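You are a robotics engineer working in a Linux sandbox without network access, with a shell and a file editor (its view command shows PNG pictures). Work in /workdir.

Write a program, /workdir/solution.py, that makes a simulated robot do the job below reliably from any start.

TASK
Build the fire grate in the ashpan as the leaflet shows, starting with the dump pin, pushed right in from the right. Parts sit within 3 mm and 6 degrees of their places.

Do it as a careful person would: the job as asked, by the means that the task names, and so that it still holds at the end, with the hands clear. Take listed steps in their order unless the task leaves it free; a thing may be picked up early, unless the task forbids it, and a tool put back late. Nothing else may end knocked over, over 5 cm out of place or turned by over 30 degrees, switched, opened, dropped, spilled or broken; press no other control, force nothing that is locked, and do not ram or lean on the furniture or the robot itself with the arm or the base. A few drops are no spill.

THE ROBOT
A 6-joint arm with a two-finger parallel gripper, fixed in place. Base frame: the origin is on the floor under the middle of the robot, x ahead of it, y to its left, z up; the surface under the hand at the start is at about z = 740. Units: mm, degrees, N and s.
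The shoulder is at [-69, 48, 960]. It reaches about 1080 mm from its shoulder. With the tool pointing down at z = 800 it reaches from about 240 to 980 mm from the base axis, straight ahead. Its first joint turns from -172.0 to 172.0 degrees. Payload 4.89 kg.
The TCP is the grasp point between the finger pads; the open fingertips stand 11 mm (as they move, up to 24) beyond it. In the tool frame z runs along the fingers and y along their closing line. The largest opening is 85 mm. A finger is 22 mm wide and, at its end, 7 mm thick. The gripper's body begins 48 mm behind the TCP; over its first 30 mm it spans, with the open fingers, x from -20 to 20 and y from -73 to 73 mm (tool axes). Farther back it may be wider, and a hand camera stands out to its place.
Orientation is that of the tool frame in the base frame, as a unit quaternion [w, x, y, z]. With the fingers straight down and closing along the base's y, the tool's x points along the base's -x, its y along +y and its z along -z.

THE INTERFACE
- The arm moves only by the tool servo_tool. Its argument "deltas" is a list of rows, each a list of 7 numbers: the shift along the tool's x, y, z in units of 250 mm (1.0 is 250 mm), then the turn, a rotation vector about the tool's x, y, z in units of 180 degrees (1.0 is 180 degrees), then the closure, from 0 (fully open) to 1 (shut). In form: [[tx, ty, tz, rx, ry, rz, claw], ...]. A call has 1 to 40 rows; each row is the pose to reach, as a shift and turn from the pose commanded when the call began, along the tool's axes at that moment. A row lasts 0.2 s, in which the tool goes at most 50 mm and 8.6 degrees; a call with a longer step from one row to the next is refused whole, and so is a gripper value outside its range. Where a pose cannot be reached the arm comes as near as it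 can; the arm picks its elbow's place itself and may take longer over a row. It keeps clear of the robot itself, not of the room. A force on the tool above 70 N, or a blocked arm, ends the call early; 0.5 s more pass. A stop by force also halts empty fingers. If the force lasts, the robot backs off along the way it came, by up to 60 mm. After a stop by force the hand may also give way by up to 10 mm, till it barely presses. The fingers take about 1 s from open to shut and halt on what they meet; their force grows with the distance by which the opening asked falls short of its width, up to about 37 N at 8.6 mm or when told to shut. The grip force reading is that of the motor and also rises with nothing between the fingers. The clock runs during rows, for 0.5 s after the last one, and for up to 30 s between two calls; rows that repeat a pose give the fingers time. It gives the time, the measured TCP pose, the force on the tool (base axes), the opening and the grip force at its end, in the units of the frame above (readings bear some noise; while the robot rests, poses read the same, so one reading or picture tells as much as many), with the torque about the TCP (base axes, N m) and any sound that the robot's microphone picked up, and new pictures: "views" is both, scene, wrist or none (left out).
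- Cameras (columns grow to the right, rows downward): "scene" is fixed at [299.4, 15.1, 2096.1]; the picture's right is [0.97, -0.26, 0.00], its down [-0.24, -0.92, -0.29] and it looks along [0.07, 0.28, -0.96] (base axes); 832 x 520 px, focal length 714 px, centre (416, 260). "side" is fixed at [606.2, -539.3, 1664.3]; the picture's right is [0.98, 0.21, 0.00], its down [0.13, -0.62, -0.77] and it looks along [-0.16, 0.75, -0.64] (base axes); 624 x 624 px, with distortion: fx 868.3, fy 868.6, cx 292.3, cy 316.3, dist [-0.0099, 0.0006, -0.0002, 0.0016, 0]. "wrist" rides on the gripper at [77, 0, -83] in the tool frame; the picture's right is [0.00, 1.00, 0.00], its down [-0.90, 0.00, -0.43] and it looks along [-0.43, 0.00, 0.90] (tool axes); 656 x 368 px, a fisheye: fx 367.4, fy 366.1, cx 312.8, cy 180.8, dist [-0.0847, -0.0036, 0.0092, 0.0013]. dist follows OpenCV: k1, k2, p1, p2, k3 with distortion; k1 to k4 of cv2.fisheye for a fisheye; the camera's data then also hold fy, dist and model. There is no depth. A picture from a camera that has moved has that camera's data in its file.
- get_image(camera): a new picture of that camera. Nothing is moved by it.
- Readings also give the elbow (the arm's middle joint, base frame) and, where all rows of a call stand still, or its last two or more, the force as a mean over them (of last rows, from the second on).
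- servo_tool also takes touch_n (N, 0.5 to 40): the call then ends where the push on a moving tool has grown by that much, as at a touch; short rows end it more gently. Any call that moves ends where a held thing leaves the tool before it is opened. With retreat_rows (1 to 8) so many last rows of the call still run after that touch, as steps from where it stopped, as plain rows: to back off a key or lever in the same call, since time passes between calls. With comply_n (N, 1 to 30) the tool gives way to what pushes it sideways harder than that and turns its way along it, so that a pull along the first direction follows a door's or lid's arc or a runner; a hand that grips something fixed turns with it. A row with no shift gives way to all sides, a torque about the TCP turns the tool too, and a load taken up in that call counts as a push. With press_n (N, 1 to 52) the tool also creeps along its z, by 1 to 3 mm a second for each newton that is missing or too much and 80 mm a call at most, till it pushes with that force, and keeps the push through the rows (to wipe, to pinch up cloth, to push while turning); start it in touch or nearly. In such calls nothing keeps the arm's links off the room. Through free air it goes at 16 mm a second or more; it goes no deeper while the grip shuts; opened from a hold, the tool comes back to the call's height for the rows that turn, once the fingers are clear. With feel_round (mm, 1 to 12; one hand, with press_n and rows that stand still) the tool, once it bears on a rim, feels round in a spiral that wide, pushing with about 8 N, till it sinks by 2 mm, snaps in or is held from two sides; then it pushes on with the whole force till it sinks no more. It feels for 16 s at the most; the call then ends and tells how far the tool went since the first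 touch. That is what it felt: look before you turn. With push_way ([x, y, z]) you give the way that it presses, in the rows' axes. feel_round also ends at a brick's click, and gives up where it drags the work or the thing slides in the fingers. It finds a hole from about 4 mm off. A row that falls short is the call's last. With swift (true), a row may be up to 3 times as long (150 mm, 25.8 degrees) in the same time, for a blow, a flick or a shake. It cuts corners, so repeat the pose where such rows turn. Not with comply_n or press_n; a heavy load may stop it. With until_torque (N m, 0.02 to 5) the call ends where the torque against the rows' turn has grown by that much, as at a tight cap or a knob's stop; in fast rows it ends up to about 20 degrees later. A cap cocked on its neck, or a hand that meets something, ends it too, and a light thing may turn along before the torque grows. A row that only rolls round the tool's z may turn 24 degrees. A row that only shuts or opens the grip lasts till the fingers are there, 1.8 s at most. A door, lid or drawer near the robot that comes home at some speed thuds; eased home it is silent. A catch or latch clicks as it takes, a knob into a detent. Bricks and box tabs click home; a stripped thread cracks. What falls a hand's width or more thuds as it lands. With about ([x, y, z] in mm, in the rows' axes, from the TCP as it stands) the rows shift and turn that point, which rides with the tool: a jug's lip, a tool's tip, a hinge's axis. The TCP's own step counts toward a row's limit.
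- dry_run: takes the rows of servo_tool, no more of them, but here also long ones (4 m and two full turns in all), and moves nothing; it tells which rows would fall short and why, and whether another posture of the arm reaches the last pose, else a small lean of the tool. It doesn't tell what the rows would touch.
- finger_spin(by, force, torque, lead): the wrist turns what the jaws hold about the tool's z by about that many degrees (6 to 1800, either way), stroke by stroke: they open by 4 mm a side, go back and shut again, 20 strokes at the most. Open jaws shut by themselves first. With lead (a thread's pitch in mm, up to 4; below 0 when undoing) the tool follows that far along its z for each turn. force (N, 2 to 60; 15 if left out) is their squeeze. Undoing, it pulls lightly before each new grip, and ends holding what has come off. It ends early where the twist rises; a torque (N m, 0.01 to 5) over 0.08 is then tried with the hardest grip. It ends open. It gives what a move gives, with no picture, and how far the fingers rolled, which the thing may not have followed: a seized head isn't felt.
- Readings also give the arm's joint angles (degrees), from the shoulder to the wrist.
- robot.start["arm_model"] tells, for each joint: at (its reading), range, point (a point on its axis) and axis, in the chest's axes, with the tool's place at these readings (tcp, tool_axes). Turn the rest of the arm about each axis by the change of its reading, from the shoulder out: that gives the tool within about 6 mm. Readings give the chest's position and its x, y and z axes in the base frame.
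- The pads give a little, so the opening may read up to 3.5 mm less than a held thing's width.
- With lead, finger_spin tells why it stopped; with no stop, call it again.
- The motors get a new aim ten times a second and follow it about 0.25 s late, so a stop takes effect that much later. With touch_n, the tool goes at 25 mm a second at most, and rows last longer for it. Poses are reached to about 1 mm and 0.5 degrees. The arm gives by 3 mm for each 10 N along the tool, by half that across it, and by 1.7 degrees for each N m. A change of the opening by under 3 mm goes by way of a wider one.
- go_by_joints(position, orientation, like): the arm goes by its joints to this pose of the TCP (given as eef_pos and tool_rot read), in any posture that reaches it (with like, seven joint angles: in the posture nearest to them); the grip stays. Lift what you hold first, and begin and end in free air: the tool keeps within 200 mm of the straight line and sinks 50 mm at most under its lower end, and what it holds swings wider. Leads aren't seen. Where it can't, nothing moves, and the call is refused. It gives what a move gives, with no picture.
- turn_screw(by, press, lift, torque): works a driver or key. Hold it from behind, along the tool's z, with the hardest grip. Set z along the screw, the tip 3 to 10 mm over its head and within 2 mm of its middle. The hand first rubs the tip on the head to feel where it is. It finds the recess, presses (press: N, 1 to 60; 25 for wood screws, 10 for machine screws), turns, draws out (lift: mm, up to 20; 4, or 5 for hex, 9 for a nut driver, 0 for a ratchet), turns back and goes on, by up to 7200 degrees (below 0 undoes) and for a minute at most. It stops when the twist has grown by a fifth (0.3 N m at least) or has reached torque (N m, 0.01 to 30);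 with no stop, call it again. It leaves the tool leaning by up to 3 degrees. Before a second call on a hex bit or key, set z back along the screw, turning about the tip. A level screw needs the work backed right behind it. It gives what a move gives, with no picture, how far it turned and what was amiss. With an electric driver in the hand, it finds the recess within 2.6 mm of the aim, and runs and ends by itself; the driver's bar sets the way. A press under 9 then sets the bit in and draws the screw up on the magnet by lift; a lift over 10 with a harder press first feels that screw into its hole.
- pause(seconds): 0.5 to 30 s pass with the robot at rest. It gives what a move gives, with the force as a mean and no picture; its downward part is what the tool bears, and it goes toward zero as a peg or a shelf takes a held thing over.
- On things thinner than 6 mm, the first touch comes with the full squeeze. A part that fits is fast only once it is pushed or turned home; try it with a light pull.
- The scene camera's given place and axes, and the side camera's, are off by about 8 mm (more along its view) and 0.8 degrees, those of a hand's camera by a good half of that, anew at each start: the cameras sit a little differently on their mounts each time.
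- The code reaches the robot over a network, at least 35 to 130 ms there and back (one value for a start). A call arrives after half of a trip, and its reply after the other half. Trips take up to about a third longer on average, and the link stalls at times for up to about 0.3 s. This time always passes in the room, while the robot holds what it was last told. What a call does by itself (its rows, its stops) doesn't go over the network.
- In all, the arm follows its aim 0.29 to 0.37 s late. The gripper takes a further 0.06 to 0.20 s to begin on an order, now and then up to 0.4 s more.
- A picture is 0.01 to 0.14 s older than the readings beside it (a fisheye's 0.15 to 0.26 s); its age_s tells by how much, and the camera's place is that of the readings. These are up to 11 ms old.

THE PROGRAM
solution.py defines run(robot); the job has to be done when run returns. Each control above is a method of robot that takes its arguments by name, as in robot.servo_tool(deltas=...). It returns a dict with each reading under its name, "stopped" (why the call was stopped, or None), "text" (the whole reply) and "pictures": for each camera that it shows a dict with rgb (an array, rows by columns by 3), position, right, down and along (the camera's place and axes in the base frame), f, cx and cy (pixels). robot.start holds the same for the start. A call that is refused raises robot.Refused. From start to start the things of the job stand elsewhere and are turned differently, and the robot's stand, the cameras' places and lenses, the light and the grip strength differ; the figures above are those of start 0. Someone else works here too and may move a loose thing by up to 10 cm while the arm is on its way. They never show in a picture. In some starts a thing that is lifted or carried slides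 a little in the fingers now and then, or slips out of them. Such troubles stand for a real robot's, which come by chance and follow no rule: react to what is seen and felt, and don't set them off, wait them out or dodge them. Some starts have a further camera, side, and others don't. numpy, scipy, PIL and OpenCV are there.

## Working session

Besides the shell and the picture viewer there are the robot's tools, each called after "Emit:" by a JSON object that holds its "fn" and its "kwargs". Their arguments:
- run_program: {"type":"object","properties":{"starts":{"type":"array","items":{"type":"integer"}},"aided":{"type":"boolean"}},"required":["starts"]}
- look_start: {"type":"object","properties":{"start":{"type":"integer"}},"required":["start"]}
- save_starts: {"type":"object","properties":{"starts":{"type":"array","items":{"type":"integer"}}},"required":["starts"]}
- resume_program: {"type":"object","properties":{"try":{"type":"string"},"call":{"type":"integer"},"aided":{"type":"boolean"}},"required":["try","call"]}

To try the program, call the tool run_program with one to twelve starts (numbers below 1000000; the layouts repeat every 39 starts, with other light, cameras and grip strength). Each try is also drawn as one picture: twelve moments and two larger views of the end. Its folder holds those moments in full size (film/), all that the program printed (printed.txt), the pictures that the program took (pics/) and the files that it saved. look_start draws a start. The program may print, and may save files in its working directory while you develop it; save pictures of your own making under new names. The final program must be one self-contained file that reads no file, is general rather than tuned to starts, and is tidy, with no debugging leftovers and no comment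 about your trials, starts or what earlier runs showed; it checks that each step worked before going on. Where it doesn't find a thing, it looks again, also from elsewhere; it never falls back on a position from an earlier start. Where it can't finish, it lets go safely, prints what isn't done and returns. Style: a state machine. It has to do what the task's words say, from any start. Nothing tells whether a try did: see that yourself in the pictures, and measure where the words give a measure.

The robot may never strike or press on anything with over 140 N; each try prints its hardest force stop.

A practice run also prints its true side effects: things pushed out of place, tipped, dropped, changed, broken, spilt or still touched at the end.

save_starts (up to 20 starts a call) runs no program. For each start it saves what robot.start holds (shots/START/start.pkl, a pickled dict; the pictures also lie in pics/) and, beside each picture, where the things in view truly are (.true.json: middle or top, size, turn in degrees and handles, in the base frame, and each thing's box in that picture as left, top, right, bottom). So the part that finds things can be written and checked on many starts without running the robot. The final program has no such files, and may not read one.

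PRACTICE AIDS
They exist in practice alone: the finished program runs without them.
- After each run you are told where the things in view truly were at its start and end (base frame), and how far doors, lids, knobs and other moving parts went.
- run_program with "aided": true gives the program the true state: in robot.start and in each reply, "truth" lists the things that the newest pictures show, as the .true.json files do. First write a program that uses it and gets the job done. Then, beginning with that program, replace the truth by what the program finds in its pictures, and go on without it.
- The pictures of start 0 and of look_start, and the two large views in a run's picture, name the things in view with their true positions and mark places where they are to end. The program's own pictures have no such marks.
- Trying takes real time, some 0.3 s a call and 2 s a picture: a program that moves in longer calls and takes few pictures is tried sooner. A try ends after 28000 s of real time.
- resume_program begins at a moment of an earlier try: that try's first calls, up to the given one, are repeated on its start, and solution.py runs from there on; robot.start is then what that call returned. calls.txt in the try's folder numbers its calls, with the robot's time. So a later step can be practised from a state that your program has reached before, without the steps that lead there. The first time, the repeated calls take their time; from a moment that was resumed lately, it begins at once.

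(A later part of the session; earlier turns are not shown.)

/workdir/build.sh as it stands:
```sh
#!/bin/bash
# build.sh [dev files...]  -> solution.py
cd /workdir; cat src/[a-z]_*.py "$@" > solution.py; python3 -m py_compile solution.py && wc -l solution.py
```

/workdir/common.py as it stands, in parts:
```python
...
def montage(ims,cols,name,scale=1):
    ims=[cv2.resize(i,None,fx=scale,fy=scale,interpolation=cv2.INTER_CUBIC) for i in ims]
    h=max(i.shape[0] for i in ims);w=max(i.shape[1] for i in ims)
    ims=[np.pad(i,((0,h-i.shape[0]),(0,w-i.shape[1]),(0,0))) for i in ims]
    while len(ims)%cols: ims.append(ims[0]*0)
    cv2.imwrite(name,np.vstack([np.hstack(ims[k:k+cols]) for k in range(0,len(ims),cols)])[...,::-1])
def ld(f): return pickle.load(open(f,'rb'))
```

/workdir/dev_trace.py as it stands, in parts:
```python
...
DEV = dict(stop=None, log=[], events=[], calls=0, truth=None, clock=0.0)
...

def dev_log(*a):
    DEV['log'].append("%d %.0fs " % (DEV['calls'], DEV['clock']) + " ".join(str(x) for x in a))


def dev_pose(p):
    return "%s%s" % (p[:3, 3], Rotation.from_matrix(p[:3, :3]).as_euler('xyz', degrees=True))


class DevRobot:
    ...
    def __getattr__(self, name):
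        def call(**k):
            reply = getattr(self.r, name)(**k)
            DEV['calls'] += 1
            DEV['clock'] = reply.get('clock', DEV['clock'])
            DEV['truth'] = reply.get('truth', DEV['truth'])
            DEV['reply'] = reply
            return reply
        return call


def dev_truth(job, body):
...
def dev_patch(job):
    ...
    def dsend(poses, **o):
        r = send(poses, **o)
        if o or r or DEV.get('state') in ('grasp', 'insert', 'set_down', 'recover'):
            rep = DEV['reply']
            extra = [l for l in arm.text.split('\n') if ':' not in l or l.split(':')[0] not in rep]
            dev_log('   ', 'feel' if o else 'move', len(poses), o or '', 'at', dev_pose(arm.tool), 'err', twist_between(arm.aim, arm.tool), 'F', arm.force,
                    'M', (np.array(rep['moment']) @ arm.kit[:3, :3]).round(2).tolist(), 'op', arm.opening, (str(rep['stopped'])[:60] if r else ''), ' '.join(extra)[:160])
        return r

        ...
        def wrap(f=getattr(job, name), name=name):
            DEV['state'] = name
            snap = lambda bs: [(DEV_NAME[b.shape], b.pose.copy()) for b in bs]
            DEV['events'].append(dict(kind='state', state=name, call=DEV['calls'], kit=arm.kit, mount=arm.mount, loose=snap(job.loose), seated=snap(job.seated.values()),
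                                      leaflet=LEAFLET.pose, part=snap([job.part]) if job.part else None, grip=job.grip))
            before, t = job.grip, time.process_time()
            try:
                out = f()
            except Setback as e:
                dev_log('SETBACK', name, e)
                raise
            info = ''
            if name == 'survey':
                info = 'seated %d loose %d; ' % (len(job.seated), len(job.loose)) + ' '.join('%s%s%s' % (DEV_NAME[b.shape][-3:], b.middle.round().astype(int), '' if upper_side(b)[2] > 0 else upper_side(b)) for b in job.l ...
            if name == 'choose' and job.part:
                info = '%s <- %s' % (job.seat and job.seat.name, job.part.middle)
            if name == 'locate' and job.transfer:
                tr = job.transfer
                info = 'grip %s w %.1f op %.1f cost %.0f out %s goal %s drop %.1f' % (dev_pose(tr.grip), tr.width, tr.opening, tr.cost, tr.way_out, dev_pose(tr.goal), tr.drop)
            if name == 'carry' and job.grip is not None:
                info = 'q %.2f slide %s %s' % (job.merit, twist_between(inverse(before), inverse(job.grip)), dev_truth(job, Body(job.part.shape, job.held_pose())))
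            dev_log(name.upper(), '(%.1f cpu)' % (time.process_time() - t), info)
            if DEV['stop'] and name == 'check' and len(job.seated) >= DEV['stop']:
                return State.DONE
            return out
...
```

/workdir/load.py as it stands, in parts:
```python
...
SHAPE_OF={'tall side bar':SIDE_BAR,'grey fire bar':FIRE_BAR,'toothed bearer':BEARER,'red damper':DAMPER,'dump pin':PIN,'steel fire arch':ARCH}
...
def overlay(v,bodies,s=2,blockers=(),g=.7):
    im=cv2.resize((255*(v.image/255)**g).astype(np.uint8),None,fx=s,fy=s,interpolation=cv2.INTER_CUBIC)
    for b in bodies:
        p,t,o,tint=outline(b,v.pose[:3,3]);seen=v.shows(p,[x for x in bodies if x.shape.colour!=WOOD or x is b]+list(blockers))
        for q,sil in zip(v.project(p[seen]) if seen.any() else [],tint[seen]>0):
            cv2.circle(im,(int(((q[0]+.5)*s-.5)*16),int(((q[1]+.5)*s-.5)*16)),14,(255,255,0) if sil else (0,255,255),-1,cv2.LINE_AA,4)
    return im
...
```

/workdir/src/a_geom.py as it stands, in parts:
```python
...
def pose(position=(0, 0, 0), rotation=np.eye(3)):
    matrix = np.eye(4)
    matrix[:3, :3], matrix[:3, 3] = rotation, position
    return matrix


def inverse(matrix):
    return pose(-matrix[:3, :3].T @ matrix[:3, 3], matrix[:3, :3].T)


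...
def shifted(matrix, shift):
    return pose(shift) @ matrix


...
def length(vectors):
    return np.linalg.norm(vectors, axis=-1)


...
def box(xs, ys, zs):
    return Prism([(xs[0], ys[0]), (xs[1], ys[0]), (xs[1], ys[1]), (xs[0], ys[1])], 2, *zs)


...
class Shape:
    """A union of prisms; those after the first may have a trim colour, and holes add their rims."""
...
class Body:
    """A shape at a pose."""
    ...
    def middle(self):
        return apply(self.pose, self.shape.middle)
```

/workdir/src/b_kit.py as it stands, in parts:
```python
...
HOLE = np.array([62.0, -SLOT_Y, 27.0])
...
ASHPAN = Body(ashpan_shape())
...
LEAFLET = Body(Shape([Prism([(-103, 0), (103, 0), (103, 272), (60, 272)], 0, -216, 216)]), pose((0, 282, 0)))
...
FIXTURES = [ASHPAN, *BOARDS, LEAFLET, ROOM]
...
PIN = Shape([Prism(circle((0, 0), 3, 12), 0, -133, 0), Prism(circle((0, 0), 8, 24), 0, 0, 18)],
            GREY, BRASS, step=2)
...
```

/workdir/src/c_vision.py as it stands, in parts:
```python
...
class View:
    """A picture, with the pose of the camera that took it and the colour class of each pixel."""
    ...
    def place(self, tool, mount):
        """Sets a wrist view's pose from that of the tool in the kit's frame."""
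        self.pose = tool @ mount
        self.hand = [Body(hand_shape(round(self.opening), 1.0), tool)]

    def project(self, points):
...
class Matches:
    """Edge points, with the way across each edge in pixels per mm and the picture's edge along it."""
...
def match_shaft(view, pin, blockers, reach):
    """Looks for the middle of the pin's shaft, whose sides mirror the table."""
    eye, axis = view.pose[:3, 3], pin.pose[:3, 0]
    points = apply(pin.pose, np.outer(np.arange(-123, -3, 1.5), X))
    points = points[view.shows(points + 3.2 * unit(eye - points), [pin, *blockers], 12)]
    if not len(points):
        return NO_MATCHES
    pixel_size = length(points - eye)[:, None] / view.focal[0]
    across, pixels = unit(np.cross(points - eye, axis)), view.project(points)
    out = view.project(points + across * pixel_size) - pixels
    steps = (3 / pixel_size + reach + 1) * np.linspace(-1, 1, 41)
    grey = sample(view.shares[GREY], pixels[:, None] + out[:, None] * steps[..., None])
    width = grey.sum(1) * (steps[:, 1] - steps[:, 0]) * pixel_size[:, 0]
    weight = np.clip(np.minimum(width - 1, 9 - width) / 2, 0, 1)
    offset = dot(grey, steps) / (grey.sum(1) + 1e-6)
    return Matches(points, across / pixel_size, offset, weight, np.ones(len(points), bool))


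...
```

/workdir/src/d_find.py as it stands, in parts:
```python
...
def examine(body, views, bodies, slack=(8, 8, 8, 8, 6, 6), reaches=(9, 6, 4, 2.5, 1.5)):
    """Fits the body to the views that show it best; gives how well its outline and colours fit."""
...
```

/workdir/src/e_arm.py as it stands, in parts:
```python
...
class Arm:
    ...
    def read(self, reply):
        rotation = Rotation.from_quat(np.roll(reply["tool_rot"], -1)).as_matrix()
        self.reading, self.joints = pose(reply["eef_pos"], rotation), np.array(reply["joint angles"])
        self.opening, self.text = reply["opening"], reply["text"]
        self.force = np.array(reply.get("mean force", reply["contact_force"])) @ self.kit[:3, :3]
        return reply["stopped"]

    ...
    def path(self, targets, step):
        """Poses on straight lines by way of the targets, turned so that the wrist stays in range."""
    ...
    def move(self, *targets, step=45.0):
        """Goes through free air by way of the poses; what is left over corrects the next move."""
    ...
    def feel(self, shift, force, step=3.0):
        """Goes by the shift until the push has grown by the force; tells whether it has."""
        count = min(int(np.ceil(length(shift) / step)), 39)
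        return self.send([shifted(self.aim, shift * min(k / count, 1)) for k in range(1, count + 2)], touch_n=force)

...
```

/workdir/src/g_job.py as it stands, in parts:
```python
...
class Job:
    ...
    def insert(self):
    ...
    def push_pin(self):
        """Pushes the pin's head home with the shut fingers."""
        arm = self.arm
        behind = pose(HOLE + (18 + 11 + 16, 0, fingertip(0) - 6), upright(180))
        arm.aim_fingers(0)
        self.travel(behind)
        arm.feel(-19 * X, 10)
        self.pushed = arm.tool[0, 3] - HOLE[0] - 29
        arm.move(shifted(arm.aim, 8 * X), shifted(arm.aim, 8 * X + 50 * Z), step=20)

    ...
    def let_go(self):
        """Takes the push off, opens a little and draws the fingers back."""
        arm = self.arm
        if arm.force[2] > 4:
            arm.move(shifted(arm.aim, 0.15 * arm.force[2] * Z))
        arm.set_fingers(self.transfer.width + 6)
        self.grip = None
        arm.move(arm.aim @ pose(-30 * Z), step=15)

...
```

```bash
cd /workdir; cut -c1-260 runs/010_start1/trace.txt; ls runs/010_start1/pics | tr '\n' ' ' | cut -c1-600
```

```text
1 0s FIND_KIT (1.0 cpu) 
40 37s SURVEY (7.3 cpu) seated 0 loose 13; bar[-280  -35   29] bar[-190  -35   29] per[185 115  39] rer[185  75  19] rer[185  30  20] rch[-381   69   21] bar[-115 -147   14] bar[ 116 -204   14] bar[-388 -123   14] bar[ -14 -197   14] bar[-83 -51  14] pin[262 -
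40 37s CHOOSE (0.1 cpu) the dump pin <- [261.8 -44.2   5.4]
46 50s   inspect dump pin q 0.91 [204.5 -54.    8. ][   0.    -2.4 -170.3] moved [ 0.8  0.  -0.4  0.   0.5  0.1] T-est [-0.7  0.1  0.4] yaw 0 tilt 2
51 50s LOCATE (0.4 cpu) grip [14.   0.  18.1][-180.    0. -180.] w 16.0 op 30.0 cost 104 out [0. 0. 0.] goal [ 242.5 -237.5    8. ][  0.   0. 180.] drop 0.0
52 53s     move 8  at [194.3 -54.9  71.9][-179.9    2.6    9.6] err [ 1.2 -0.8 -0.4  0.1 -0.2  0.1] F [ 0.6 -0.4  0.6] M [-0.01, -0.01, -0.0] op 29.4  
53 54s     move 2  at [194.4 -54.9  72.2][180.    2.5   9.7] err [ 1.3 -0.7 -0.7 -0.  -0.2  0. ] F [ 0.2 -0.2 -0.8] M [0.02, 0.01, -0.03] op 29.4  
54 55s     move 2  at [193.3 -55.7  71.2][180.    2.5   9.7] err [ 0.1 -0.1  0.4 -0.  -0.2  0. ] F [0.2 0.7 0.2] M [-0.09, 0.0, 0.03] op 29.4  
55 59s     feel 16 {'touch_n': 6} at [190.4 -56.9  26. ][180.    2.5   9.7] err [-1.1  0.6  0.7 -0.  -0.1  0. ] F [-1.   0.4 -0.3] M [0.01, 0.01, 0.01] op 29.4  
56 60s     move 2  at [190.4 -56.9  26.1][180.    2.5   9.7] err [-1.1  0.6  0.6 -0.  -0.2  0. ] F [ 1.3 -0.7 -0.2] M [0.0, 0.0, -0.01] op 29.4  
57 62s     move 2  at [190.8 -56.3  26.2][179.9   2.    9.6] err [-0.6  0.   0.4 -0.1  0.3  0.1] F [-0.2 -0.3 -0.1] M [0.02, 0.03, 0.02] op 29.4  
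58 64s     move 2  at [190.8 -56.3  26.2][179.9   2.    9.6] err [-0.3  0.   0.2 -0.   0.2  0.1] F [ 0.2 -0.  -0.2] M [0.0, 0.02, 0.03] op 15.6  
59 65s     feel 2 {'touch_n': 25} at [190.7 -56.4  27.8][179.9   2.    9.6] err [-0.4  0.1  0.1 -0.   0.2  0.1] F [-0.1 -0.6 -1.2] M [-0.01, 0.02, -0.03] op 15.6  
60 68s     feel 10 {'touch_n': 15} at [190.9 -56.2  52.9][179.9   2.    9.6] err [-0.2 -0.1  0.  -0.   0.2  0.1] F [-0.1 -0.6 -0.4] M [0.04, -0.0, 0.0] op 15.6  
60 68s GRASP (0.0 cpu) 
62 70s CARRY (0.0 cpu) q 0.83 slide [-0.9  0.  -0.   0.  -0.  -0. ] T-est [-2.5  0.8 -0.5] yaw -0 tilt 0
63 72s     move 4  at [ 226.6 -236.7   35.3][-179.8   -0.5   -0.2] err [-0.3 -0.8  0.3  0.2  0.2  0.2] F [-0.7  0.  -0.8] M [0.0, 0.03, 0.02] op 15.6  
64 73s     move 2  at [ 226.6 -236.7   35.4][-179.8   -0.5   -0.2] err [-0.3 -0.8  0.2  0.2  0.2  0.2] F [ 0.2  1.  -0.9] M [-0.01, 0.02, 0.01] op 15.6  
65 74s     move 2  at [ 227.  -237.6   35.9][179.8  -0.1   0.4] err [ 0.1  0.1 -0.2 -0.2 -0.2 -0.4] F [-0.  -0.4 -1.4] M [-0.01, 0.0, -0.02] op 15.6  
66 76s     feel 7 {'touch_n': 6} at [ 226.4 -238.5   25.7][179.8  -0.1   0.4] err [-0.6  0.9  0.  -0.1 -0.1 -0.2] F [ 0.4 -0.4 -0.6] M [0.02, 0.02, -0.04] op 15.6 stopped in row 6: the force on the tool changed by as much a 
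67 78s     move 2  at [ 226.4 -238.5   25.7][179.8  -0.1   0.4] err [-0.6  0.9  0.  -0.1 -0.1 -0.2] F [-0.1 -0.   0.1] M [-0.02, 0.04, -0.02] op 22.8  
68 79s     move 3  at [ 226.3 -238.6   53.7][179.8  -0.1   0.4] err [-0.6  1.1  2.  -0.1 -0.1 -0.2] F [-0.7  0.3 -0.8] M [-0.03, 0.01, 0.01] op 22.8  
68 79s SET_DOWN (0.0 cpu) 
68 79s CHECK (0.0 cpu) 
68 79s CHOOSE (0.0 cpu) the dump pin <- [ 300.  -237.5    8. ]
74 85s   inspect dump pin q 0.87 [ 241.8 -238.4    8.3][   0.    -2.4 -179.7] moved [ 0.7  0.9  0.3  0.  -2.4  0.3] T-est [-2.1 -0.2  0.1] yaw -0 tilt 2
78 85s LOCATE (0.3 cpu) grip [14.   0.  18.1][-180.    0. -180.] w 16.0 op 30.0 cost 104 out [0. 0. 0.] goal [ 242.5 -237.5    8. ][  0.   0. 180.] drop 0.0
79 88s     move 8  at [ 229.5 -238.6   71.1][-179.8    2.4    0.4] err [-1.   0.1  0.9  0.2  0.  -0.1] F [-0.4  0.  -0.4] M [0.01, -0.03, 0.01] op 30.6  
80 89s     move 2  at [ 230.6 -238.    72.2][-179.8    2.4    0.6] err [ 0.1 -0.4 -0.3  0.2  0.  -0.3] F [ 0.3 -0.3 -0.5] M [0.01, 0.02, 0.0] op 30.6  
81 93s     feel 17 {'touch_n': 6} at [ 229.  -238.4   26.8][-179.8    2.4    0.4] err [ 0.4 -0.1  0.2  0.1  0.   0. ] F [ 0.1  0.7 -0.1] M [0.01, -0.01, 0.01] op 30.6  
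82 95s     move 2  at [ 228.9 -238.4   26.8][-179.8    2.4   -0.1] err [ 0.3 -0.1  0.2  0.1  0.   0.5] F [-0.1 -0.1 -0. ] M [0.0, 0.02, 0.0] op 15.6  
83 97s     feel 2 {'touch_n': 25} at [ 229.1 -238.3   27.8][-179.8    2.4   -0.1] err [ 0.5 -0.2  0.7  0.1  0.   0.5] F [ 0.3 -0.3 -0.8] M [0.01, 0.03, -0.01] op 15.6  
84 99s     feel 10 {'touch_n': 15} at [ 228.4 -238.5   53.9][-179.8    2.4   -0.1] err [-0.2  0.  -0.4  0.1  0.   0.5] F [ 0.3 -0.2 -1. ] M [0.02, -0.01, 0.0] op 15.6  
84 99s GRASP (0.0 cpu) 
86 101s CARRY (0.0 cpu) q 0.83 slide [-1.1  0.  -0.   0.  -0.  -0. ] T-est [-2.9 -0.1 -0.4] yaw 0 tilt 0
87 103s     move 4  at [ 225.9 -237.5   35.4][-179.8   -0.    -0.1] err [-1.9 -0.   0.5  0.2 -0.   0.1] F [-0.2  0.2 -0.8] M [-0.01, 0.01, -0.02] op 15.6  
88 104s     move 2  at [ 227.  -237.6   35.8][179.7  -0.3  -0.1] err [-0.8  0.1  0.1 -0.3  0.3  0.1] F [ 0.3 -0.6 -0.3] M [-0.02, 0.01, 0.01] op 15.6  
89 105s     move 2  at [ 228.  -237.2   35.6][-179.9    0.1   -0.1] err [ 0.2 -0.3  0.3  0.1 -0.1  0.1] F [-0.1  0.6  0.2] M [0.02, 0.02, -0.04] op 15.6  
90 107s     feel 7 {'touch_n': 6} at [ 228.6 -237.9   26.6][-179.9    0.1   -0.1] err [ 0.7  0.5 -0.   0.  -0.   0. ] F [-0.7  0.2  0.6] M [0.02, 0.03, -0.02] op 15.6 stopped in row 7: the force on the tool changed by as much a 
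91 109s     move 2  at [ 228.6 -237.9   26.6][-179.9    0.1   -0.1] err [ 0.7  0.5 -0.   0.  -0.   0. ] F [ 0.1 -0.   0.1] M [-0.01, -0.01, 0.01] op 22.3  
92 110s     move 3  at [ 229.3 -238.4   56.9][-179.9    0.1   -0.1] err [ 1.4  1.  -0.3  0.  -0.   0. ] F [-0.5  0.6 -0.3] M [0.02, 0.02, 0.0] op 22.3  
92 110s SET_DOWN (0.0 cpu) 
92 110s CHECK (0.0 cpu) 
92 110s CHOOSE (0.0 cpu) the dump pin <- [ 300.  -237.5    8. ]
98 116s   inspect dump pin q 0.87 [ 241.4 -237.8    8.5][  0.   -2.4 180. ] moved [ 1.1  0.3  0.5 -0.  -2.4 -0. ] T-est [-0.7 -0.4 -0. ] yaw -0 tilt 2
102 116s LOCATE (0.4 cpu) grip [14.   0.  18.1][-180.    0. -180.] w 16.0 op 30.0 cost 104 out [0. 0. 0.] goal [ 242.5 -237.5    8. ][  0.   0. 180.] drop 0.0
103 119s     move 8  at [ 230.4 -237.9   72.9][-180.     2.4   -0.1] err [ 0.2  0.1 -0.8  0.   0.   0. ] F [ 0.5  0.2 -0.5] M [-0.02, -0.01, -0.0] op 30.7  
104 124s     feel 17 {'touch_n': 6} at [ 228.  -238.4   26.7][-180.     2.4    0.1] err [-0.2  0.6  0.5 -0.   0.  -0.1] F [0.9 0.3 0.2] M [-0.02, -0.02, -0.0] op 30.7  
105 125s     move 2  at [ 228.  -238.4   26.8][-180.     2.4    0.1] err [-0.2  0.6  0.4 -0.   0.  -0.1] F [ 0.1 -0.1 -0. ] M [0.02, 0.04, -0.01] op 15.8  
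106 126s     feel 2 {'touch_n': 25} at [ 227.8 -238.4   28. ][-180.     2.6    0. ] err [-0.4  0.6  0.7 -0.  -0.2 -0.1] F [ 0.3  0.4 -1. ] M [0.0, 0.01, 0.01] op 15.8  
107 129s     feel 10 {'touch_n': 15} at [ 227.6 -237.4   52.8][-180.     2.6    0. ] err [-0.6 -0.4  0.9 -0.  -0.2 -0.1] F [ 0.   0.5 -0.5] M [0.01, 0.04, -0.01] op 15.8  
107 129s GRASP (0.0 cpu) 
109 131s CARRY (0.0 cpu) q 0.83 slide [-2.1  0.  -0.   0.  -0.  -0. ] T-est [-2.1 -0.2 -0.2] yaw -0 tilt 0
110 133s     move 4  at [ 226.9 -237.4   34.8][-179.9    0.1    0. ] err [ 0.7 -0.1  0.8  0.1 -0.1 -0. ] F [ 0.2 -0.2 -0.5] M [0.02, 0.04, -0.02] op 15.8  
111 134s     move 2  at [ 227.1 -237.4   35.1][-179.9    0.1   -0.1] err [ 0.9 -0.1  0.5  0.1 -0.1  0.1] F [ 0.2 -0.1 -0.3] M [0.0, 0.04, -0.03] op 15.8  
112 135s     move 2  at [ 226.2 -238.    36.1][-179.9    0.1   -0.1] err [ 0.   0.5 -0.5  0.1 -0.1  0.1] F [-0.  -0.1 -0.6] M [-0.04, 0.06, -0.03] op 15.8  
113 137s     feel 7 {'touch_n': 6} at [ 226.2 -237.8   26.2][-179.9    0.1    0. ] err [ 0.   0.  -0.   0.  -0.  -0.1] F [ 0.5 -0.3 -0.1] M [-0.02, 0.0, -0.02] op 15.8 stopped in row 6: the force on the tool changed by as much a 
114 139s     move 2  at [ 226.2 -237.8   26.2][-179.9    0.1   -0.1] err [ 0.  0. -0.  0. -0.  0.] F [ 0.1 -0.3 -0.1] M [0.02, -0.05, 0.02] op 22.5  
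115 140s     move 3  at [ 225.9 -238.4   56.1][-179.9    0.1    0. ] err [-0.3  0.6  0.1  0.  -0.  -0.1] F [ 0.2  0.7 -0.9] M [0.0, 0.01, -0.01] op 22.5  
115 140s SET_DOWN (0.0 cpu) 
115 140s CHECK (0.0 cpu) 
115 140s CHOOSE (0.1 cpu) the dump pin <- [ 300.  -237.5    8. ]
121 146s   inspect dump pin q 0.85 [ 240.8 -237.9    8.2][   0.    -2.5 -179.9] moved [ 1.7  0.4  0.2  0.  -2.5  0.1] T-est [-1.  -0.4  0.3] yaw -0 tilt 2
125 146s LOCATE (0.5 cpu) grip [14.   0.  18.1][-180.    0. -180.] w 16.0 op 30.0 cost 104 out [0. 0. 0.] goal [ 242.5 -237.5    8. ][  0.   0. 180.] drop 0.0
126 149s     move 8  at [ 229.2 -239.7   70.9][179.6   2.5   0.1] err [-0.3  1.7  0.9 -0.4 -0.1 -0. ] F [ 0.1  0.6 -0.7] M [-0.02, 0.0, -0.0] op 30.2  
127 150s     move 2  at [ 229.6 -238.4   71. ][179.6   2.5   0.1] err [ 0.1  0.4  0.8 -0.4 -0.1 -0. ] F [ 0.   0.5 -1. ] M [-0.0, -0.0, 0.04] op 30.2  
128 152s     move 2  at [ 230.1 -237.9   72.2][-179.7    2.4    0.1] err [ 0.6 -0.1 -0.4  0.3  0.  -0. ] F [ 0.1 -0.6 -0.5] M [-0.04, 0.0, 0.02] op 30.2  
129 156s     feel 17 {'touch_n': 6} at [ 227.7 -237.5   27.8][-179.7    2.4    0.1] err [ 0.1 -0.5 -1.   0.2  0.  -0. ] F [-0.7 -0.4 -0.2] M [0.01, 0.02, 0.01] op 30.2  
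130 157s     move 2  at [ 227.7 -237.5   27.8][-179.7    2.4    0.1] err [ 0.1 -0.5 -1.   0.3  0.  -0. ] F [ 0.5 -0.2 -0.8] M [0.01, -0.0, 0.03] op 30.2  
131 158s     move 2  at [ 227.7 -237.6   27. ][179.8   2.4   0.1] err [ 0.1 -0.4 -0.2 -0.2  0.  -0. ] F [ 0.6  0.6 -0.2] M [0.02, 0.03, -0.02] op 30.2  
132 160s     move 2  at [ 227.8 -237.6   27.1][179.8   2.4   0.1] err [ 0.2 -0.2 -0.2 -0.1  0.  -0. ] F [-0.1  0.1 -0. ] M [0.01, -0.0, -0.01] op 15.9  
133 161s     feel 2 {'touch_n': 25} at [ 227.7 -237.4   28.3][179.8   2.4   0.1] err [ 0.1 -0.4  0.1 -0.1  0.  -0. ] F [-0.9 -0.6  0.2] M [-0.02, 0.0, 0.01] op 15.9  
134 164s     feel 10 {'touch_n': 15} at [ 228.2 -237.2   54. ][179.8   2.4   0.1] err [ 0.5 -0.6 -0.6 -0.1  0.  -0. ] F [ 0.6  0.3 -0.6] M [-0.02, 0.03, -0.0] op 15.9  
134 164s GRASP (0.1 cpu) 
136 166s CARRY (0.1 cpu) q 0.53 slide [-1.8  0.  -0.   0.  -0.  -0. ] T-est [-2.8  0.3  0.4] yaw -0 tilt 0
137 167s     move 4  at [ 226.7 -238.8   35.7][179.8  -0.1   0. ] err [-0.2  1.3  0.6 -0.2  0.1 -0. ] F [ 0.1  0.1 -0.3] M [-0.01, 0.01, -0.01] op 15.9  
138 169s     move 2  at [ 226.9 -237.4   36.5][-179.8    0.3    0.1] err [ 0.  -0.1 -0.2  0.2 -0.3 -0.1] F [ 1.2 -0.2 -0.9] M [-0.02, 0.02, 0.01] op 15.9  
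139 170s     feel 7 {'touch_n': 6} at [ 226.9 -237.5   26.6][-179.8    0.2    0.1] err [ 0.   0.  -0.   0.1 -0.  -0.1] F [ 0.1 -0.1  1.4] M [-0.01, 0.01, 0.01] op 15.9 stopped in row 6: the force on the tool changed by as much a 
140 172s     move 2  at [ 226.9 -237.5   26.6][-179.8    0.2    0.1] err [ 0.   0.  -0.   0.1 -0.  -0.1] F [-0.   0.1  0.1] M [-0.01, -0.01, 0.03] op 22.6  
141 173s     move 3  at [ 227.1 -237.3   56.4][-179.8    0.2    0.1] err [ 0.1 -0.2  0.2  0.1 -0.  -0.1] F [-0.8 -0.5 -0.3] M [-0.01, 0.02, -0.0] op 22.6  
141 173s SET_DOWN (0.0 cpu) 
141 173s CHECK (0.0 cpu) 
141 173s CHOOSE (0.1 cpu) the dump pin <- [ 300.  -237.5    8. ]
147 179s   inspect dump pin q 0.90 [ 240.5 -237.2    7.8][  0.   -2.4 179.9] moved [ 2.  -0.3 -0.2 -0.  -2.4 -0.1] T-est [ 0.2 -0.   0.6] yaw 0 tilt 2
148 179s LOCATE (0.3 cpu) grip [14.   0.  18.1][-180.    0. -180.] w 16.0 op 30.0 cost 4 out [0. 0. 0.] goal [ 62. -45.  27.][0. 0. 0.] drop 0.0
149 182s     move 8  at [ 229.3 -238.    72.3][179.8   2.3  -0.2] err [ 0.1  0.8 -0.9 -0.2  0.1  0.2] F [-1.   0.  -0.9] M [0.0, 0.01, -0.01] op 30.4  
150 183s     move 2  at [ 228.9 -237.5   72.5][-179.8    2.5   -0.2] err [-0.3  0.3 -1.1  0.2 -0.1  0.2] F [-0.6 -0.3 -0.8] M [0.0, 0.02, 0.0] op 30.4  
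151 184s     move 2  at [ 229.6 -236.9   71.1][-179.8    2.5   -0.2] err [ 0.4 -0.3  0.3  0.2 -0.1  0.2] F [ 0.8  0.4 -0.2] M [0.01, 0.01, -0.01] op 30.4  
152 188s     feel 16 {'touch_n': 6} at [ 226.4 -236.6   26.2][-179.8    2.5   -0.2] err [-0.9 -0.6  0.3  0.1 -0.1  0.1] F [ 0.7 -0.2  0.2] M [0.02, 0.04, 0.03] op 30.4  
153 189s     move 2  at [ 226.7 -237.1   26.2][179.8   2.2   0.3] err [-0.6 -0.1  0.3 -0.2  0.2 -0.3] F [ 0.1  0.3 -0.2] M [-0.0, -0.0, 0.04] op 30.4  
154 191s     move 2  at [ 226.7 -237.1   26.2][179.8   2.2   0.3] err [-0.3 -0.   0.1 -0.1  0.1 -0.2] F [ 0.   0.  -0.2] M [-0.02, -0.01, 0.05] op 15.4  
155 192s     feel 2 {'touch_n': 25} at [ 226.7 -237.3   27.6][179.8   2.3   0.3] err [-0.3  0.2  0.2 -0.   0.  -0.2] F [ 0.4 -0.3 -1.9] M [-0.02, 0.0, -0.0] op 15.4  
156 195s     feel 10 {'touch_n': 15} at [ 226.1 -236.7   52.6][179.8   2.3   0.3] err [-0.9 -0.4  0.3 -0.   0.  -0.2] F [-0.3 -0.8 -1.9] M [0.01, 0.01, 0.0] op 15.4  
156 195s GRASP (0.1 cpu) 
159 202s CARRY (0.1 cpu) q 0.64 slide [ 0.4  0.  -0.   0.  -0.  -0. ] T-est [0.3 0.3 0. ] yaw 0 tilt 1
160 204s     move 5  at [213.8 -44.4  43.8][-179.9   -0.2  179.8] err [0.4 0.6 1.  0.1 0.  0.2] F [0.5 0.3 0.4] M [-0.01, 0.02, -0.0] op 15.4  
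161 205s     move 2  at [213.9 -44.5  44. ][-179.9   -0.2  179.8] err [0.3 0.5 0.8 0.1 0.  0.2] F [-0.2  0.5 -0.1] M [0.02, -0.01, 0.05] op 15.4  
162 206s     move 2  at [214.6 -45.3  45. ][-179.9   -0.2 -179.6] err [-0.4 -0.3 -0.2  0.1  0.  -0.3] F [-0.6 -0.3 -1.3] M [0.01, -0.04, 0.02] op 15.4  
163 209s     feel 9 {'touch_n': 6} at [192.3 -45.3  45. ][-179.9   -0.2 -179.7] err [ 0.1 -0.2 -0.1  0.   0.  -0.1] F [ 0.9  0.3 -0.6] M [-0.01, 0.0, -0.04] op 15.4  
164 218s     feel 39 {'touch_n': 10} at [ 80.2 -45.2  44.7][ 180.    -0.2 -179.6] err [ 0.2 -0.1  0.2 -0.  -0.1 -0.3] F [-0.3 -0.4 -0.9] M [0.01, -0.04, 0.04] op 15.4  
165 219s     move 2  at [ 80.2 -45.1  44.6][ 180.    -0.2 -179.6] err [ 0.2 -0.   0.3 -0.  -0.1 -0.3] F [0.2 0.  0. ] M [0.01, -0.02, 0.02] op 22.5  
166 220s     move 3  at [ 81.  -45.6  74.5][ 180.    -0.2 -179.6] err [-0.5 -0.5  0.4 -0.  -0.1 -0.3] F [ 0.   0.6 -0.3] M [-0.04, -0.02, 0.03] op 22.5  
167 222s     move 5  at [106.7 -46.9  45.2][179.8   0.  179.9] err [ 0.3 -1.9 -0.2 -0.2 -0.   0.1] F [ 0.5  0.1 -0.1] M [0.01, 0.02, 0.0] op 0.0  
168 225s     feel 8 {'touch_n': 10} at [ 93.  -45.   45.3][179.8   0.7 179.8] err [ 0.   0.9 -0.2 -0.2 -0.7  0.2] F [ 1.6 -0.7 -0.3] M [-0.03, -0.04, 0.01] op 0.0 stopped in row 8: the force on the tool changed by as much a 
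169 226s     move 5  at [ 99.7 -45.5  95.5][179.8   0.6 179.8] err [ 1.3  0.5 -0.4 -0.2 -0.6  0.2] F [ 1.3 -0.7 -1. ] M [-0.04, -0.02, -0.0] op 0.0  
169 226s INSERT (0.1 cpu) 
175 231s   inspect dump pin q 0.18 [ 62.2 -45.1  27.7][-0.  0. -0.] moved [ 0.2 -0.1  0.7  0.   0.  -0. ] T-est [ 1.7  0.1 -0.7] yaw -0 tilt 0
175 231s SETBACK check the dump pin is not in its place
176 233s     move 2  at [ 35.7 -13.1 130.9][-158.6  -22.2  166.8] err [-0.1 -0.9  0.5 -0.1 -0.1 -0.1] F [-0.1 -0.3  0.1] M [-0.03, 0.02, 0.01] op 85.1  
177 234s     move 2  at [ 35.8 -11.6 131.8][-158.6  -22.1  166.7] err [ 0.1  0.5  0.1 -0.1 -0.2 -0. ] F [ 0.6 -0.4 -0.2] M [-0.01, 0.01, -0.01] op 85.1  
177 234s RECOVER (0.0 cpu) 
216 270s SURVEY (9.6 cpu) seated 0 loose 12; bar[-280  -35   29] bar[-190  -34   28] per[185 115  39] rer[185  75  19] rer[186  30  20] rch[-381   69   20] bar[-115 -147   14] bar[ 116 -204   14] bar[-388 -123   14] bar[ -14 -197   14] bar[-83 -51  14] bar[-41
216 270s SETBACK choose no part was found for the dump pin
217 281s     move 2  at [ 53.9  36.8 162. ][-174.7   11.4   37.8] err [-0.1 -0.1  0.2  0.  -0.2  0.1] F [-0.1 -0.1 -0. ] M [-0.02, 0.01, 0.02] op 85.1  
218 282s     move 2  at [ 53.9  36.7 162.9][-174.7   11.4   37.8] err [-0.1 -0.   0.3  0.  -0.2  0.1] F [-0.2 -0.6  0.1] M [-0.02, 0.03, 0.01] op 85.1  
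218 282s RECOVER (0.0 cpu) 
218 282s FINISH (0.0 cpu) 
000_scene.json 000_scene.png 000_side.json 000_side.png 000_wrist.json 000_wrist.png 001_scene.json 001_scene.png 004_wrist.json 004_wrist.png 008_wrist.json 008_wrist.png 011_wrist.json 011_wrist.png 014_wrist.json 014_wrist.png 018_wrist.json 018_wrist.png 021_wrist.json 021_wrist.png 025_wrist.json 025_wrist.png 028_wrist.json 028_wrist.png 032_wrist.json 032_wrist.png 035_wrist.json 035_wrist.png 039_wrist.json 039_wrist.png 042_wrist.json 042_wrist.png 046_wrist.json 046_wrist.png 050_wrist.json 050_wrist.png 054_wrist.json 054_wrist.png 073_wrist.json 073_wrist.png 084_wrist.json 084_wri
```

```bash
cd /workdir; cat > rp.py <<'E'
"""replay helpers: events of a try"""
from load import *
import json
from PIL import Image
class Try:
    def __init__(s,name):
        s.dir=sorted(glob.glob(f'/workdir/runs/*{name}'))[-1];s.ev=ld(s.dir+'/events.pkl')
        s.looks=[e for e in s.ev if e['kind']=='look'];s.states=[e for e in s.ev if e['kind']=='state']
        s.files=sorted(glob.glob(s.dir+'/pics/*_wrist.png'),key=lambda f:int(os.path.basename(f).split('_')[0]))[1:]
        s.kit,s.mount=s.states[-1]['kit'],s.states[-1]['mount']
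    def state(s,call): return [e for e in s.states if e['call']<call][-1]
    def view(s,k):
        e=s.looks[k];f=s.files[k];c=json.load(open(f[:-3]+'json'));c=c.get('camera',c) if isinstance(c.get('camera'),dict) else c
        v=View(dict(c,rgb=np.array(Image.open(f).convert('RGB'))),e['tint'],e['opening']);v.tool=e['tool'];v.place(inverse(s.kit)@v.tool,s.mount);v.e=e
        return v
    def views(s,a,b): return [s.view(k) for k,e in enumerate(s.looks) if a<=e['call']<=b]
    def bodies(s,call):
        st=s.state(call);LEAFLET.pose=st['leaflet'];mk=lambda l:[Body(SHAPE_OF[n],p) for n,p in l or []]
        return mk(st['loose']),mk(st['seated']),(mk(st['part']) or [None])[0]
E
head -c 500 runs/010_start1/pics/004_wrist.json; cat > v/m10.py <<'E'
import sys;sys.path.insert(0,'/workdir')
from rp import *
t=Try('010_start1');print(len(t.looks),len(t.files))
vs=t.views(157,175);b=Body(PIN,pose(HOLE))
montage([overlay(v,[b,ASHPAN],1.5) for v in vs],2,'v/a.png')
E
python3 v/m10.py
```

```text
{"position": [498.8, -159.5, 1168.8], "right": [-0.0334, 0.9994, 0.0015], "down": [0.9367, 0.0307, 0.3487], "along": [0.3485, 0.0131, -0.9373], "f": 367.4, "cx": 312.8, "cy": 180.8, "fy": 366.1, "dist": [-0.0847, -0.0036, 0.0092, 0.0013], "model": "fisheye", "age_s": 0.229}43 43
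```

View /workdir/v/a.png

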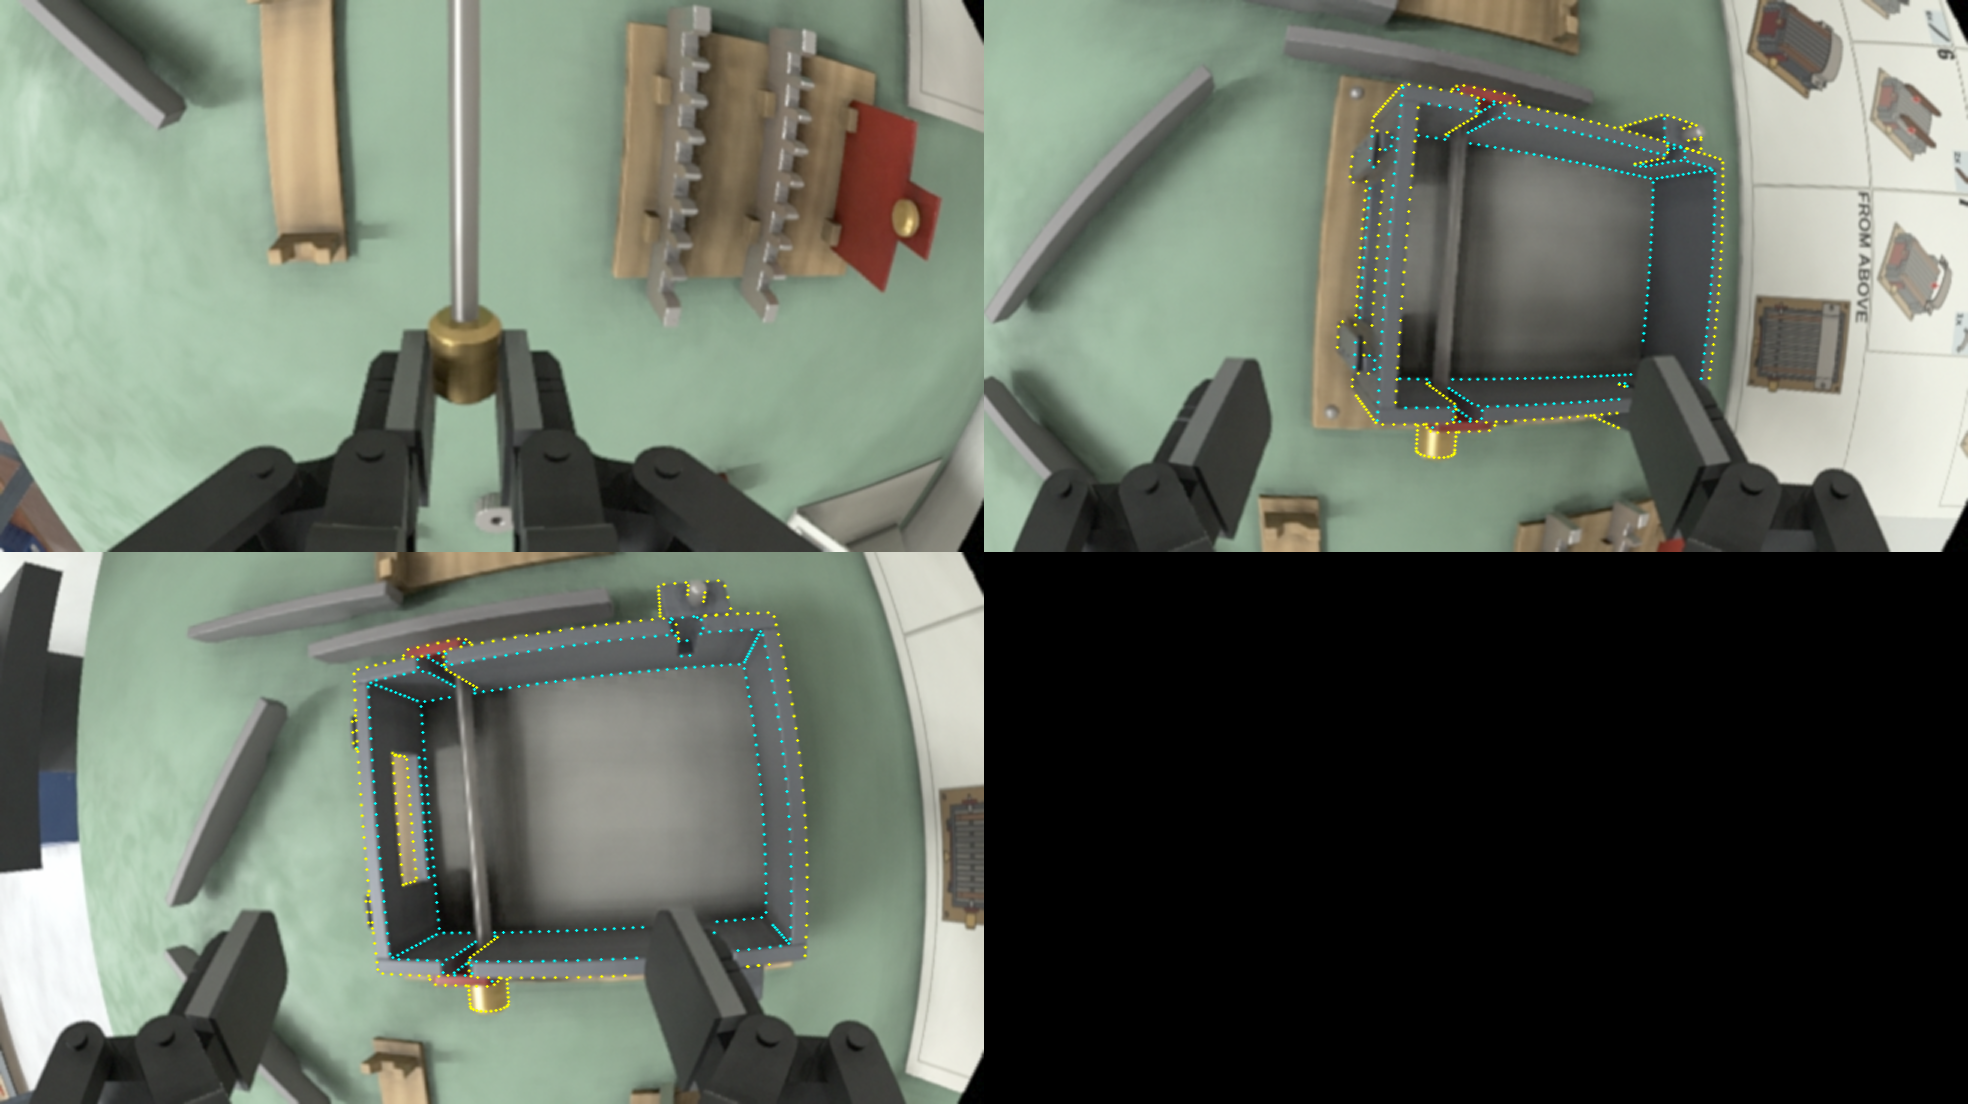

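```bash
cd /workdir; cat > v/m10.py <<'E'
import sys;sys.path.insert(0,'/workdir')
from rp import *
t=Try('010_start1')
vs=t.views(178,216);b=Body(PIN,pose(HOLE))
print(examine(b,vs,FIXTURES,(3,)*6,(4,2.5,1.5)),b.pose[:3,3])
b=Body(PIN,pose(HOLE));h=Body(Shape([box((58,80),(-53,-37),(19,35))]))
tp=Body(Shape([box((-72,-58),(-53,-37),(19,35))]))
def crop(v,c):
    im=overlay(v,[b,ASHPAN],8);q=(v.project(c.middle[None])[0]*8).astype(int);im=np.pad(im,((300,300),(300,300),(0,0)));return im[q[1]+100:q[1]+500,q[0]+80:q[0]+520]
montage([crop(vs[k],h) for k in (12,8,9,10)]+[crop(vs[k],tp) for k in (1,6,7,2)],4,'v/a.png')
E
python3 v/m10.py
```

```text
0.11967209892210472 [ 63.46 -44.6   25.16]
```

View /workdir/v/a.png

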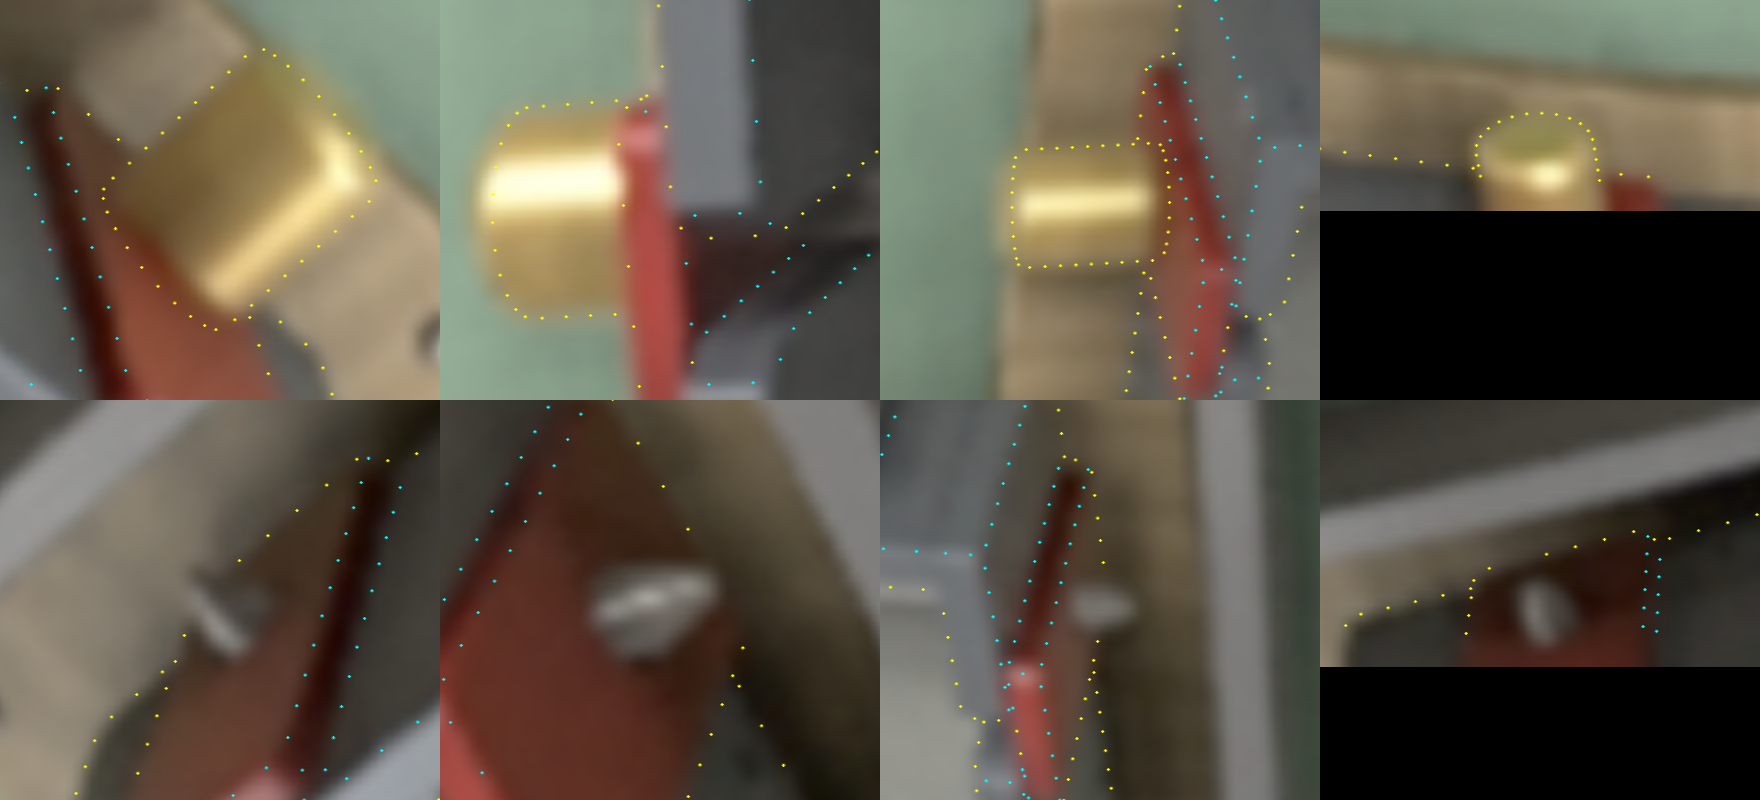

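```bash
cd /workdir; ls runs/010_start1/film; python3 -c "
from PIL import Image
im=Image.open('runs/010_start1/film.png');print(im.size);w,h=im.size;im.crop((0,int(h*.55),w,h)).save('v/a.png')"
```

```text
00_0s.png
01_16s.png
02_32s.png
03_55s.png
04_73s.png
05_93s.png
06_113s.png
07_134s.png
08_160s.png
09_201s.png
10_245s.png
11_282s.png
(1280, 1000)
```

View /workdir/v/a.png

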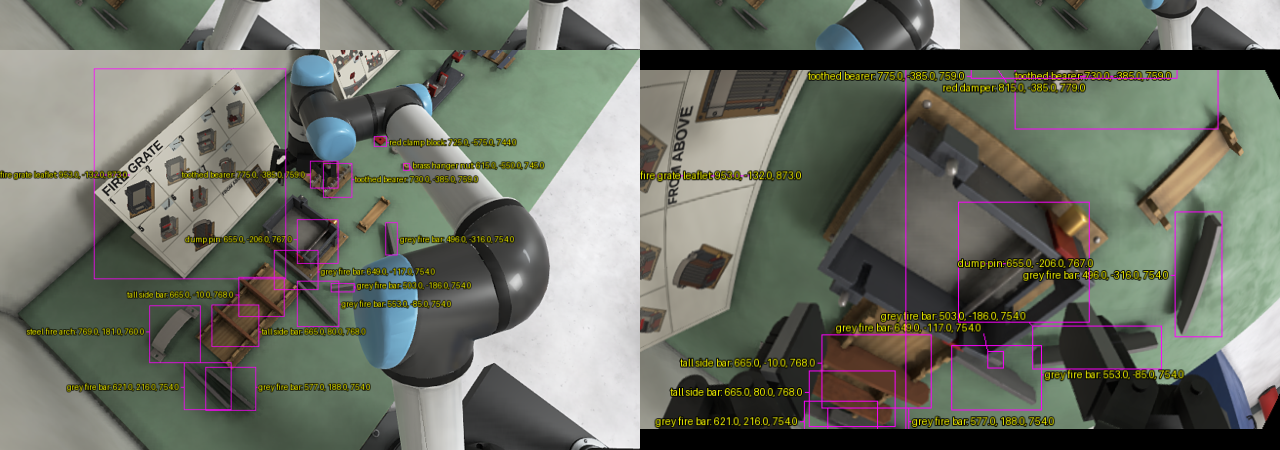

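```bash
cd /workdir; python3 - <<'E'
p='/workdir/src/c_vision.py';s=open(p).read()
s=s.replace("    return Matches(points, across / pixel_size, offset, weight, np.ones(len(points), bool))","    return Matches(points, across / pixel_size, offset, weight, width < 9)")
open(p,'w').write(s)
p='/workdir/src/g_job.py';s=open(p).read()
s=s.replace("        arm.feel(-19 * X, 10)\n","        arm.feel(-19 * X, 10)\n        arm.feel(-9 * X, 30, 0.5)\n")
s=s.replace('''        if arm.force[2] > 4:
            arm.move(shifted(arm.aim, 0.15 * arm.force[2] * Z))
''','')
open(p,'w').write(s)
p='/workdir/dev_trace.py';s=open(p).read()
old=s[s.index("        if o or r or DEV.get"):s.index("        return r\n")]
new='''        if r or o and (DEV['state'] == 'insert' or length(arm.force) > 3):
            rep = DEV['reply']
            extra = [l for l in arm.text.split('\\n') if l.split(':')[0] not in rep and not l.startswith(('mean', 'stopped'))]
            dev_log('   ', 'feel' if o else 'move', *o.values(), dev_pose(arm.tool), 'F', arm.force, 'op', arm.opening, 'STOP' * r, ' '.join(extra)[:160], '' if o else rep['stopped'])
        return r
'''
s=s.replace(old+"        return r\n",new)
s=s.replace("            DEV['reply'] = reply\n","            DEV['reply'] = reply\n            if name == 'dry_run' and 'every row' not in reply['text']:\n                dev_log('   dry', len(k['deltas']), reply['text'][:200].replace('\\n', ' '))\n")
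s=s.replace("            dev_log(name.upper(), '(%.1f cpu)' % (time.process_time() - t), info)","            t = time.process_time() - t\n            if info or t > 1:\n                dev_log(name.upper(), '(%.0f cpu)' % t if t > 1 else '', info)")
s=s.replace('''def dev_log(*a):
    DEV['log'].append("%d %.0fs " % (DEV['calls'], DEV['clock']) + " ".join(str(x) for x in a))''','''def dev_log(*a):
    import re
    line = "%d %.0fs " % (DEV['calls'], DEV['clock']) + " ".join(str(x) for x in a)
    DEV['log'].append(re.sub(r' +', ' ', re.sub(r'-?0\\.(?=[ \\]])', '0', line)).replace('[ ', '[').replace(' ]', ']').replace('. ', ' ').replace('.]', ']'))''')
s=s.replace("def dev_pose(p):\n    return \"%s%s\" % (p[:3, 3], Rotation.from_matrix(p[:3, :3]).as_euler('xyz', degrees=True))","def dev_pose(p):\n    return \"%s%s\" % (p[:3, 3], Rotation.from_matrix(p[:3, :3]).as_euler('xyz', degrees=True)) if DEV.get('long') else \"%s%s\" % (p[:3, 3], Rotation.from_matrix(p[:3, :3]).as_euler('xyz', degrees=True).round().astype(int))")
open(p,'w').write(s)
E
cat > v/opt.py <<'E'
DEV['stop']=13
SETBACKS=2
E
./build.sh dev_trace.py v/opt.py
```

```text
1608 solution.py
```

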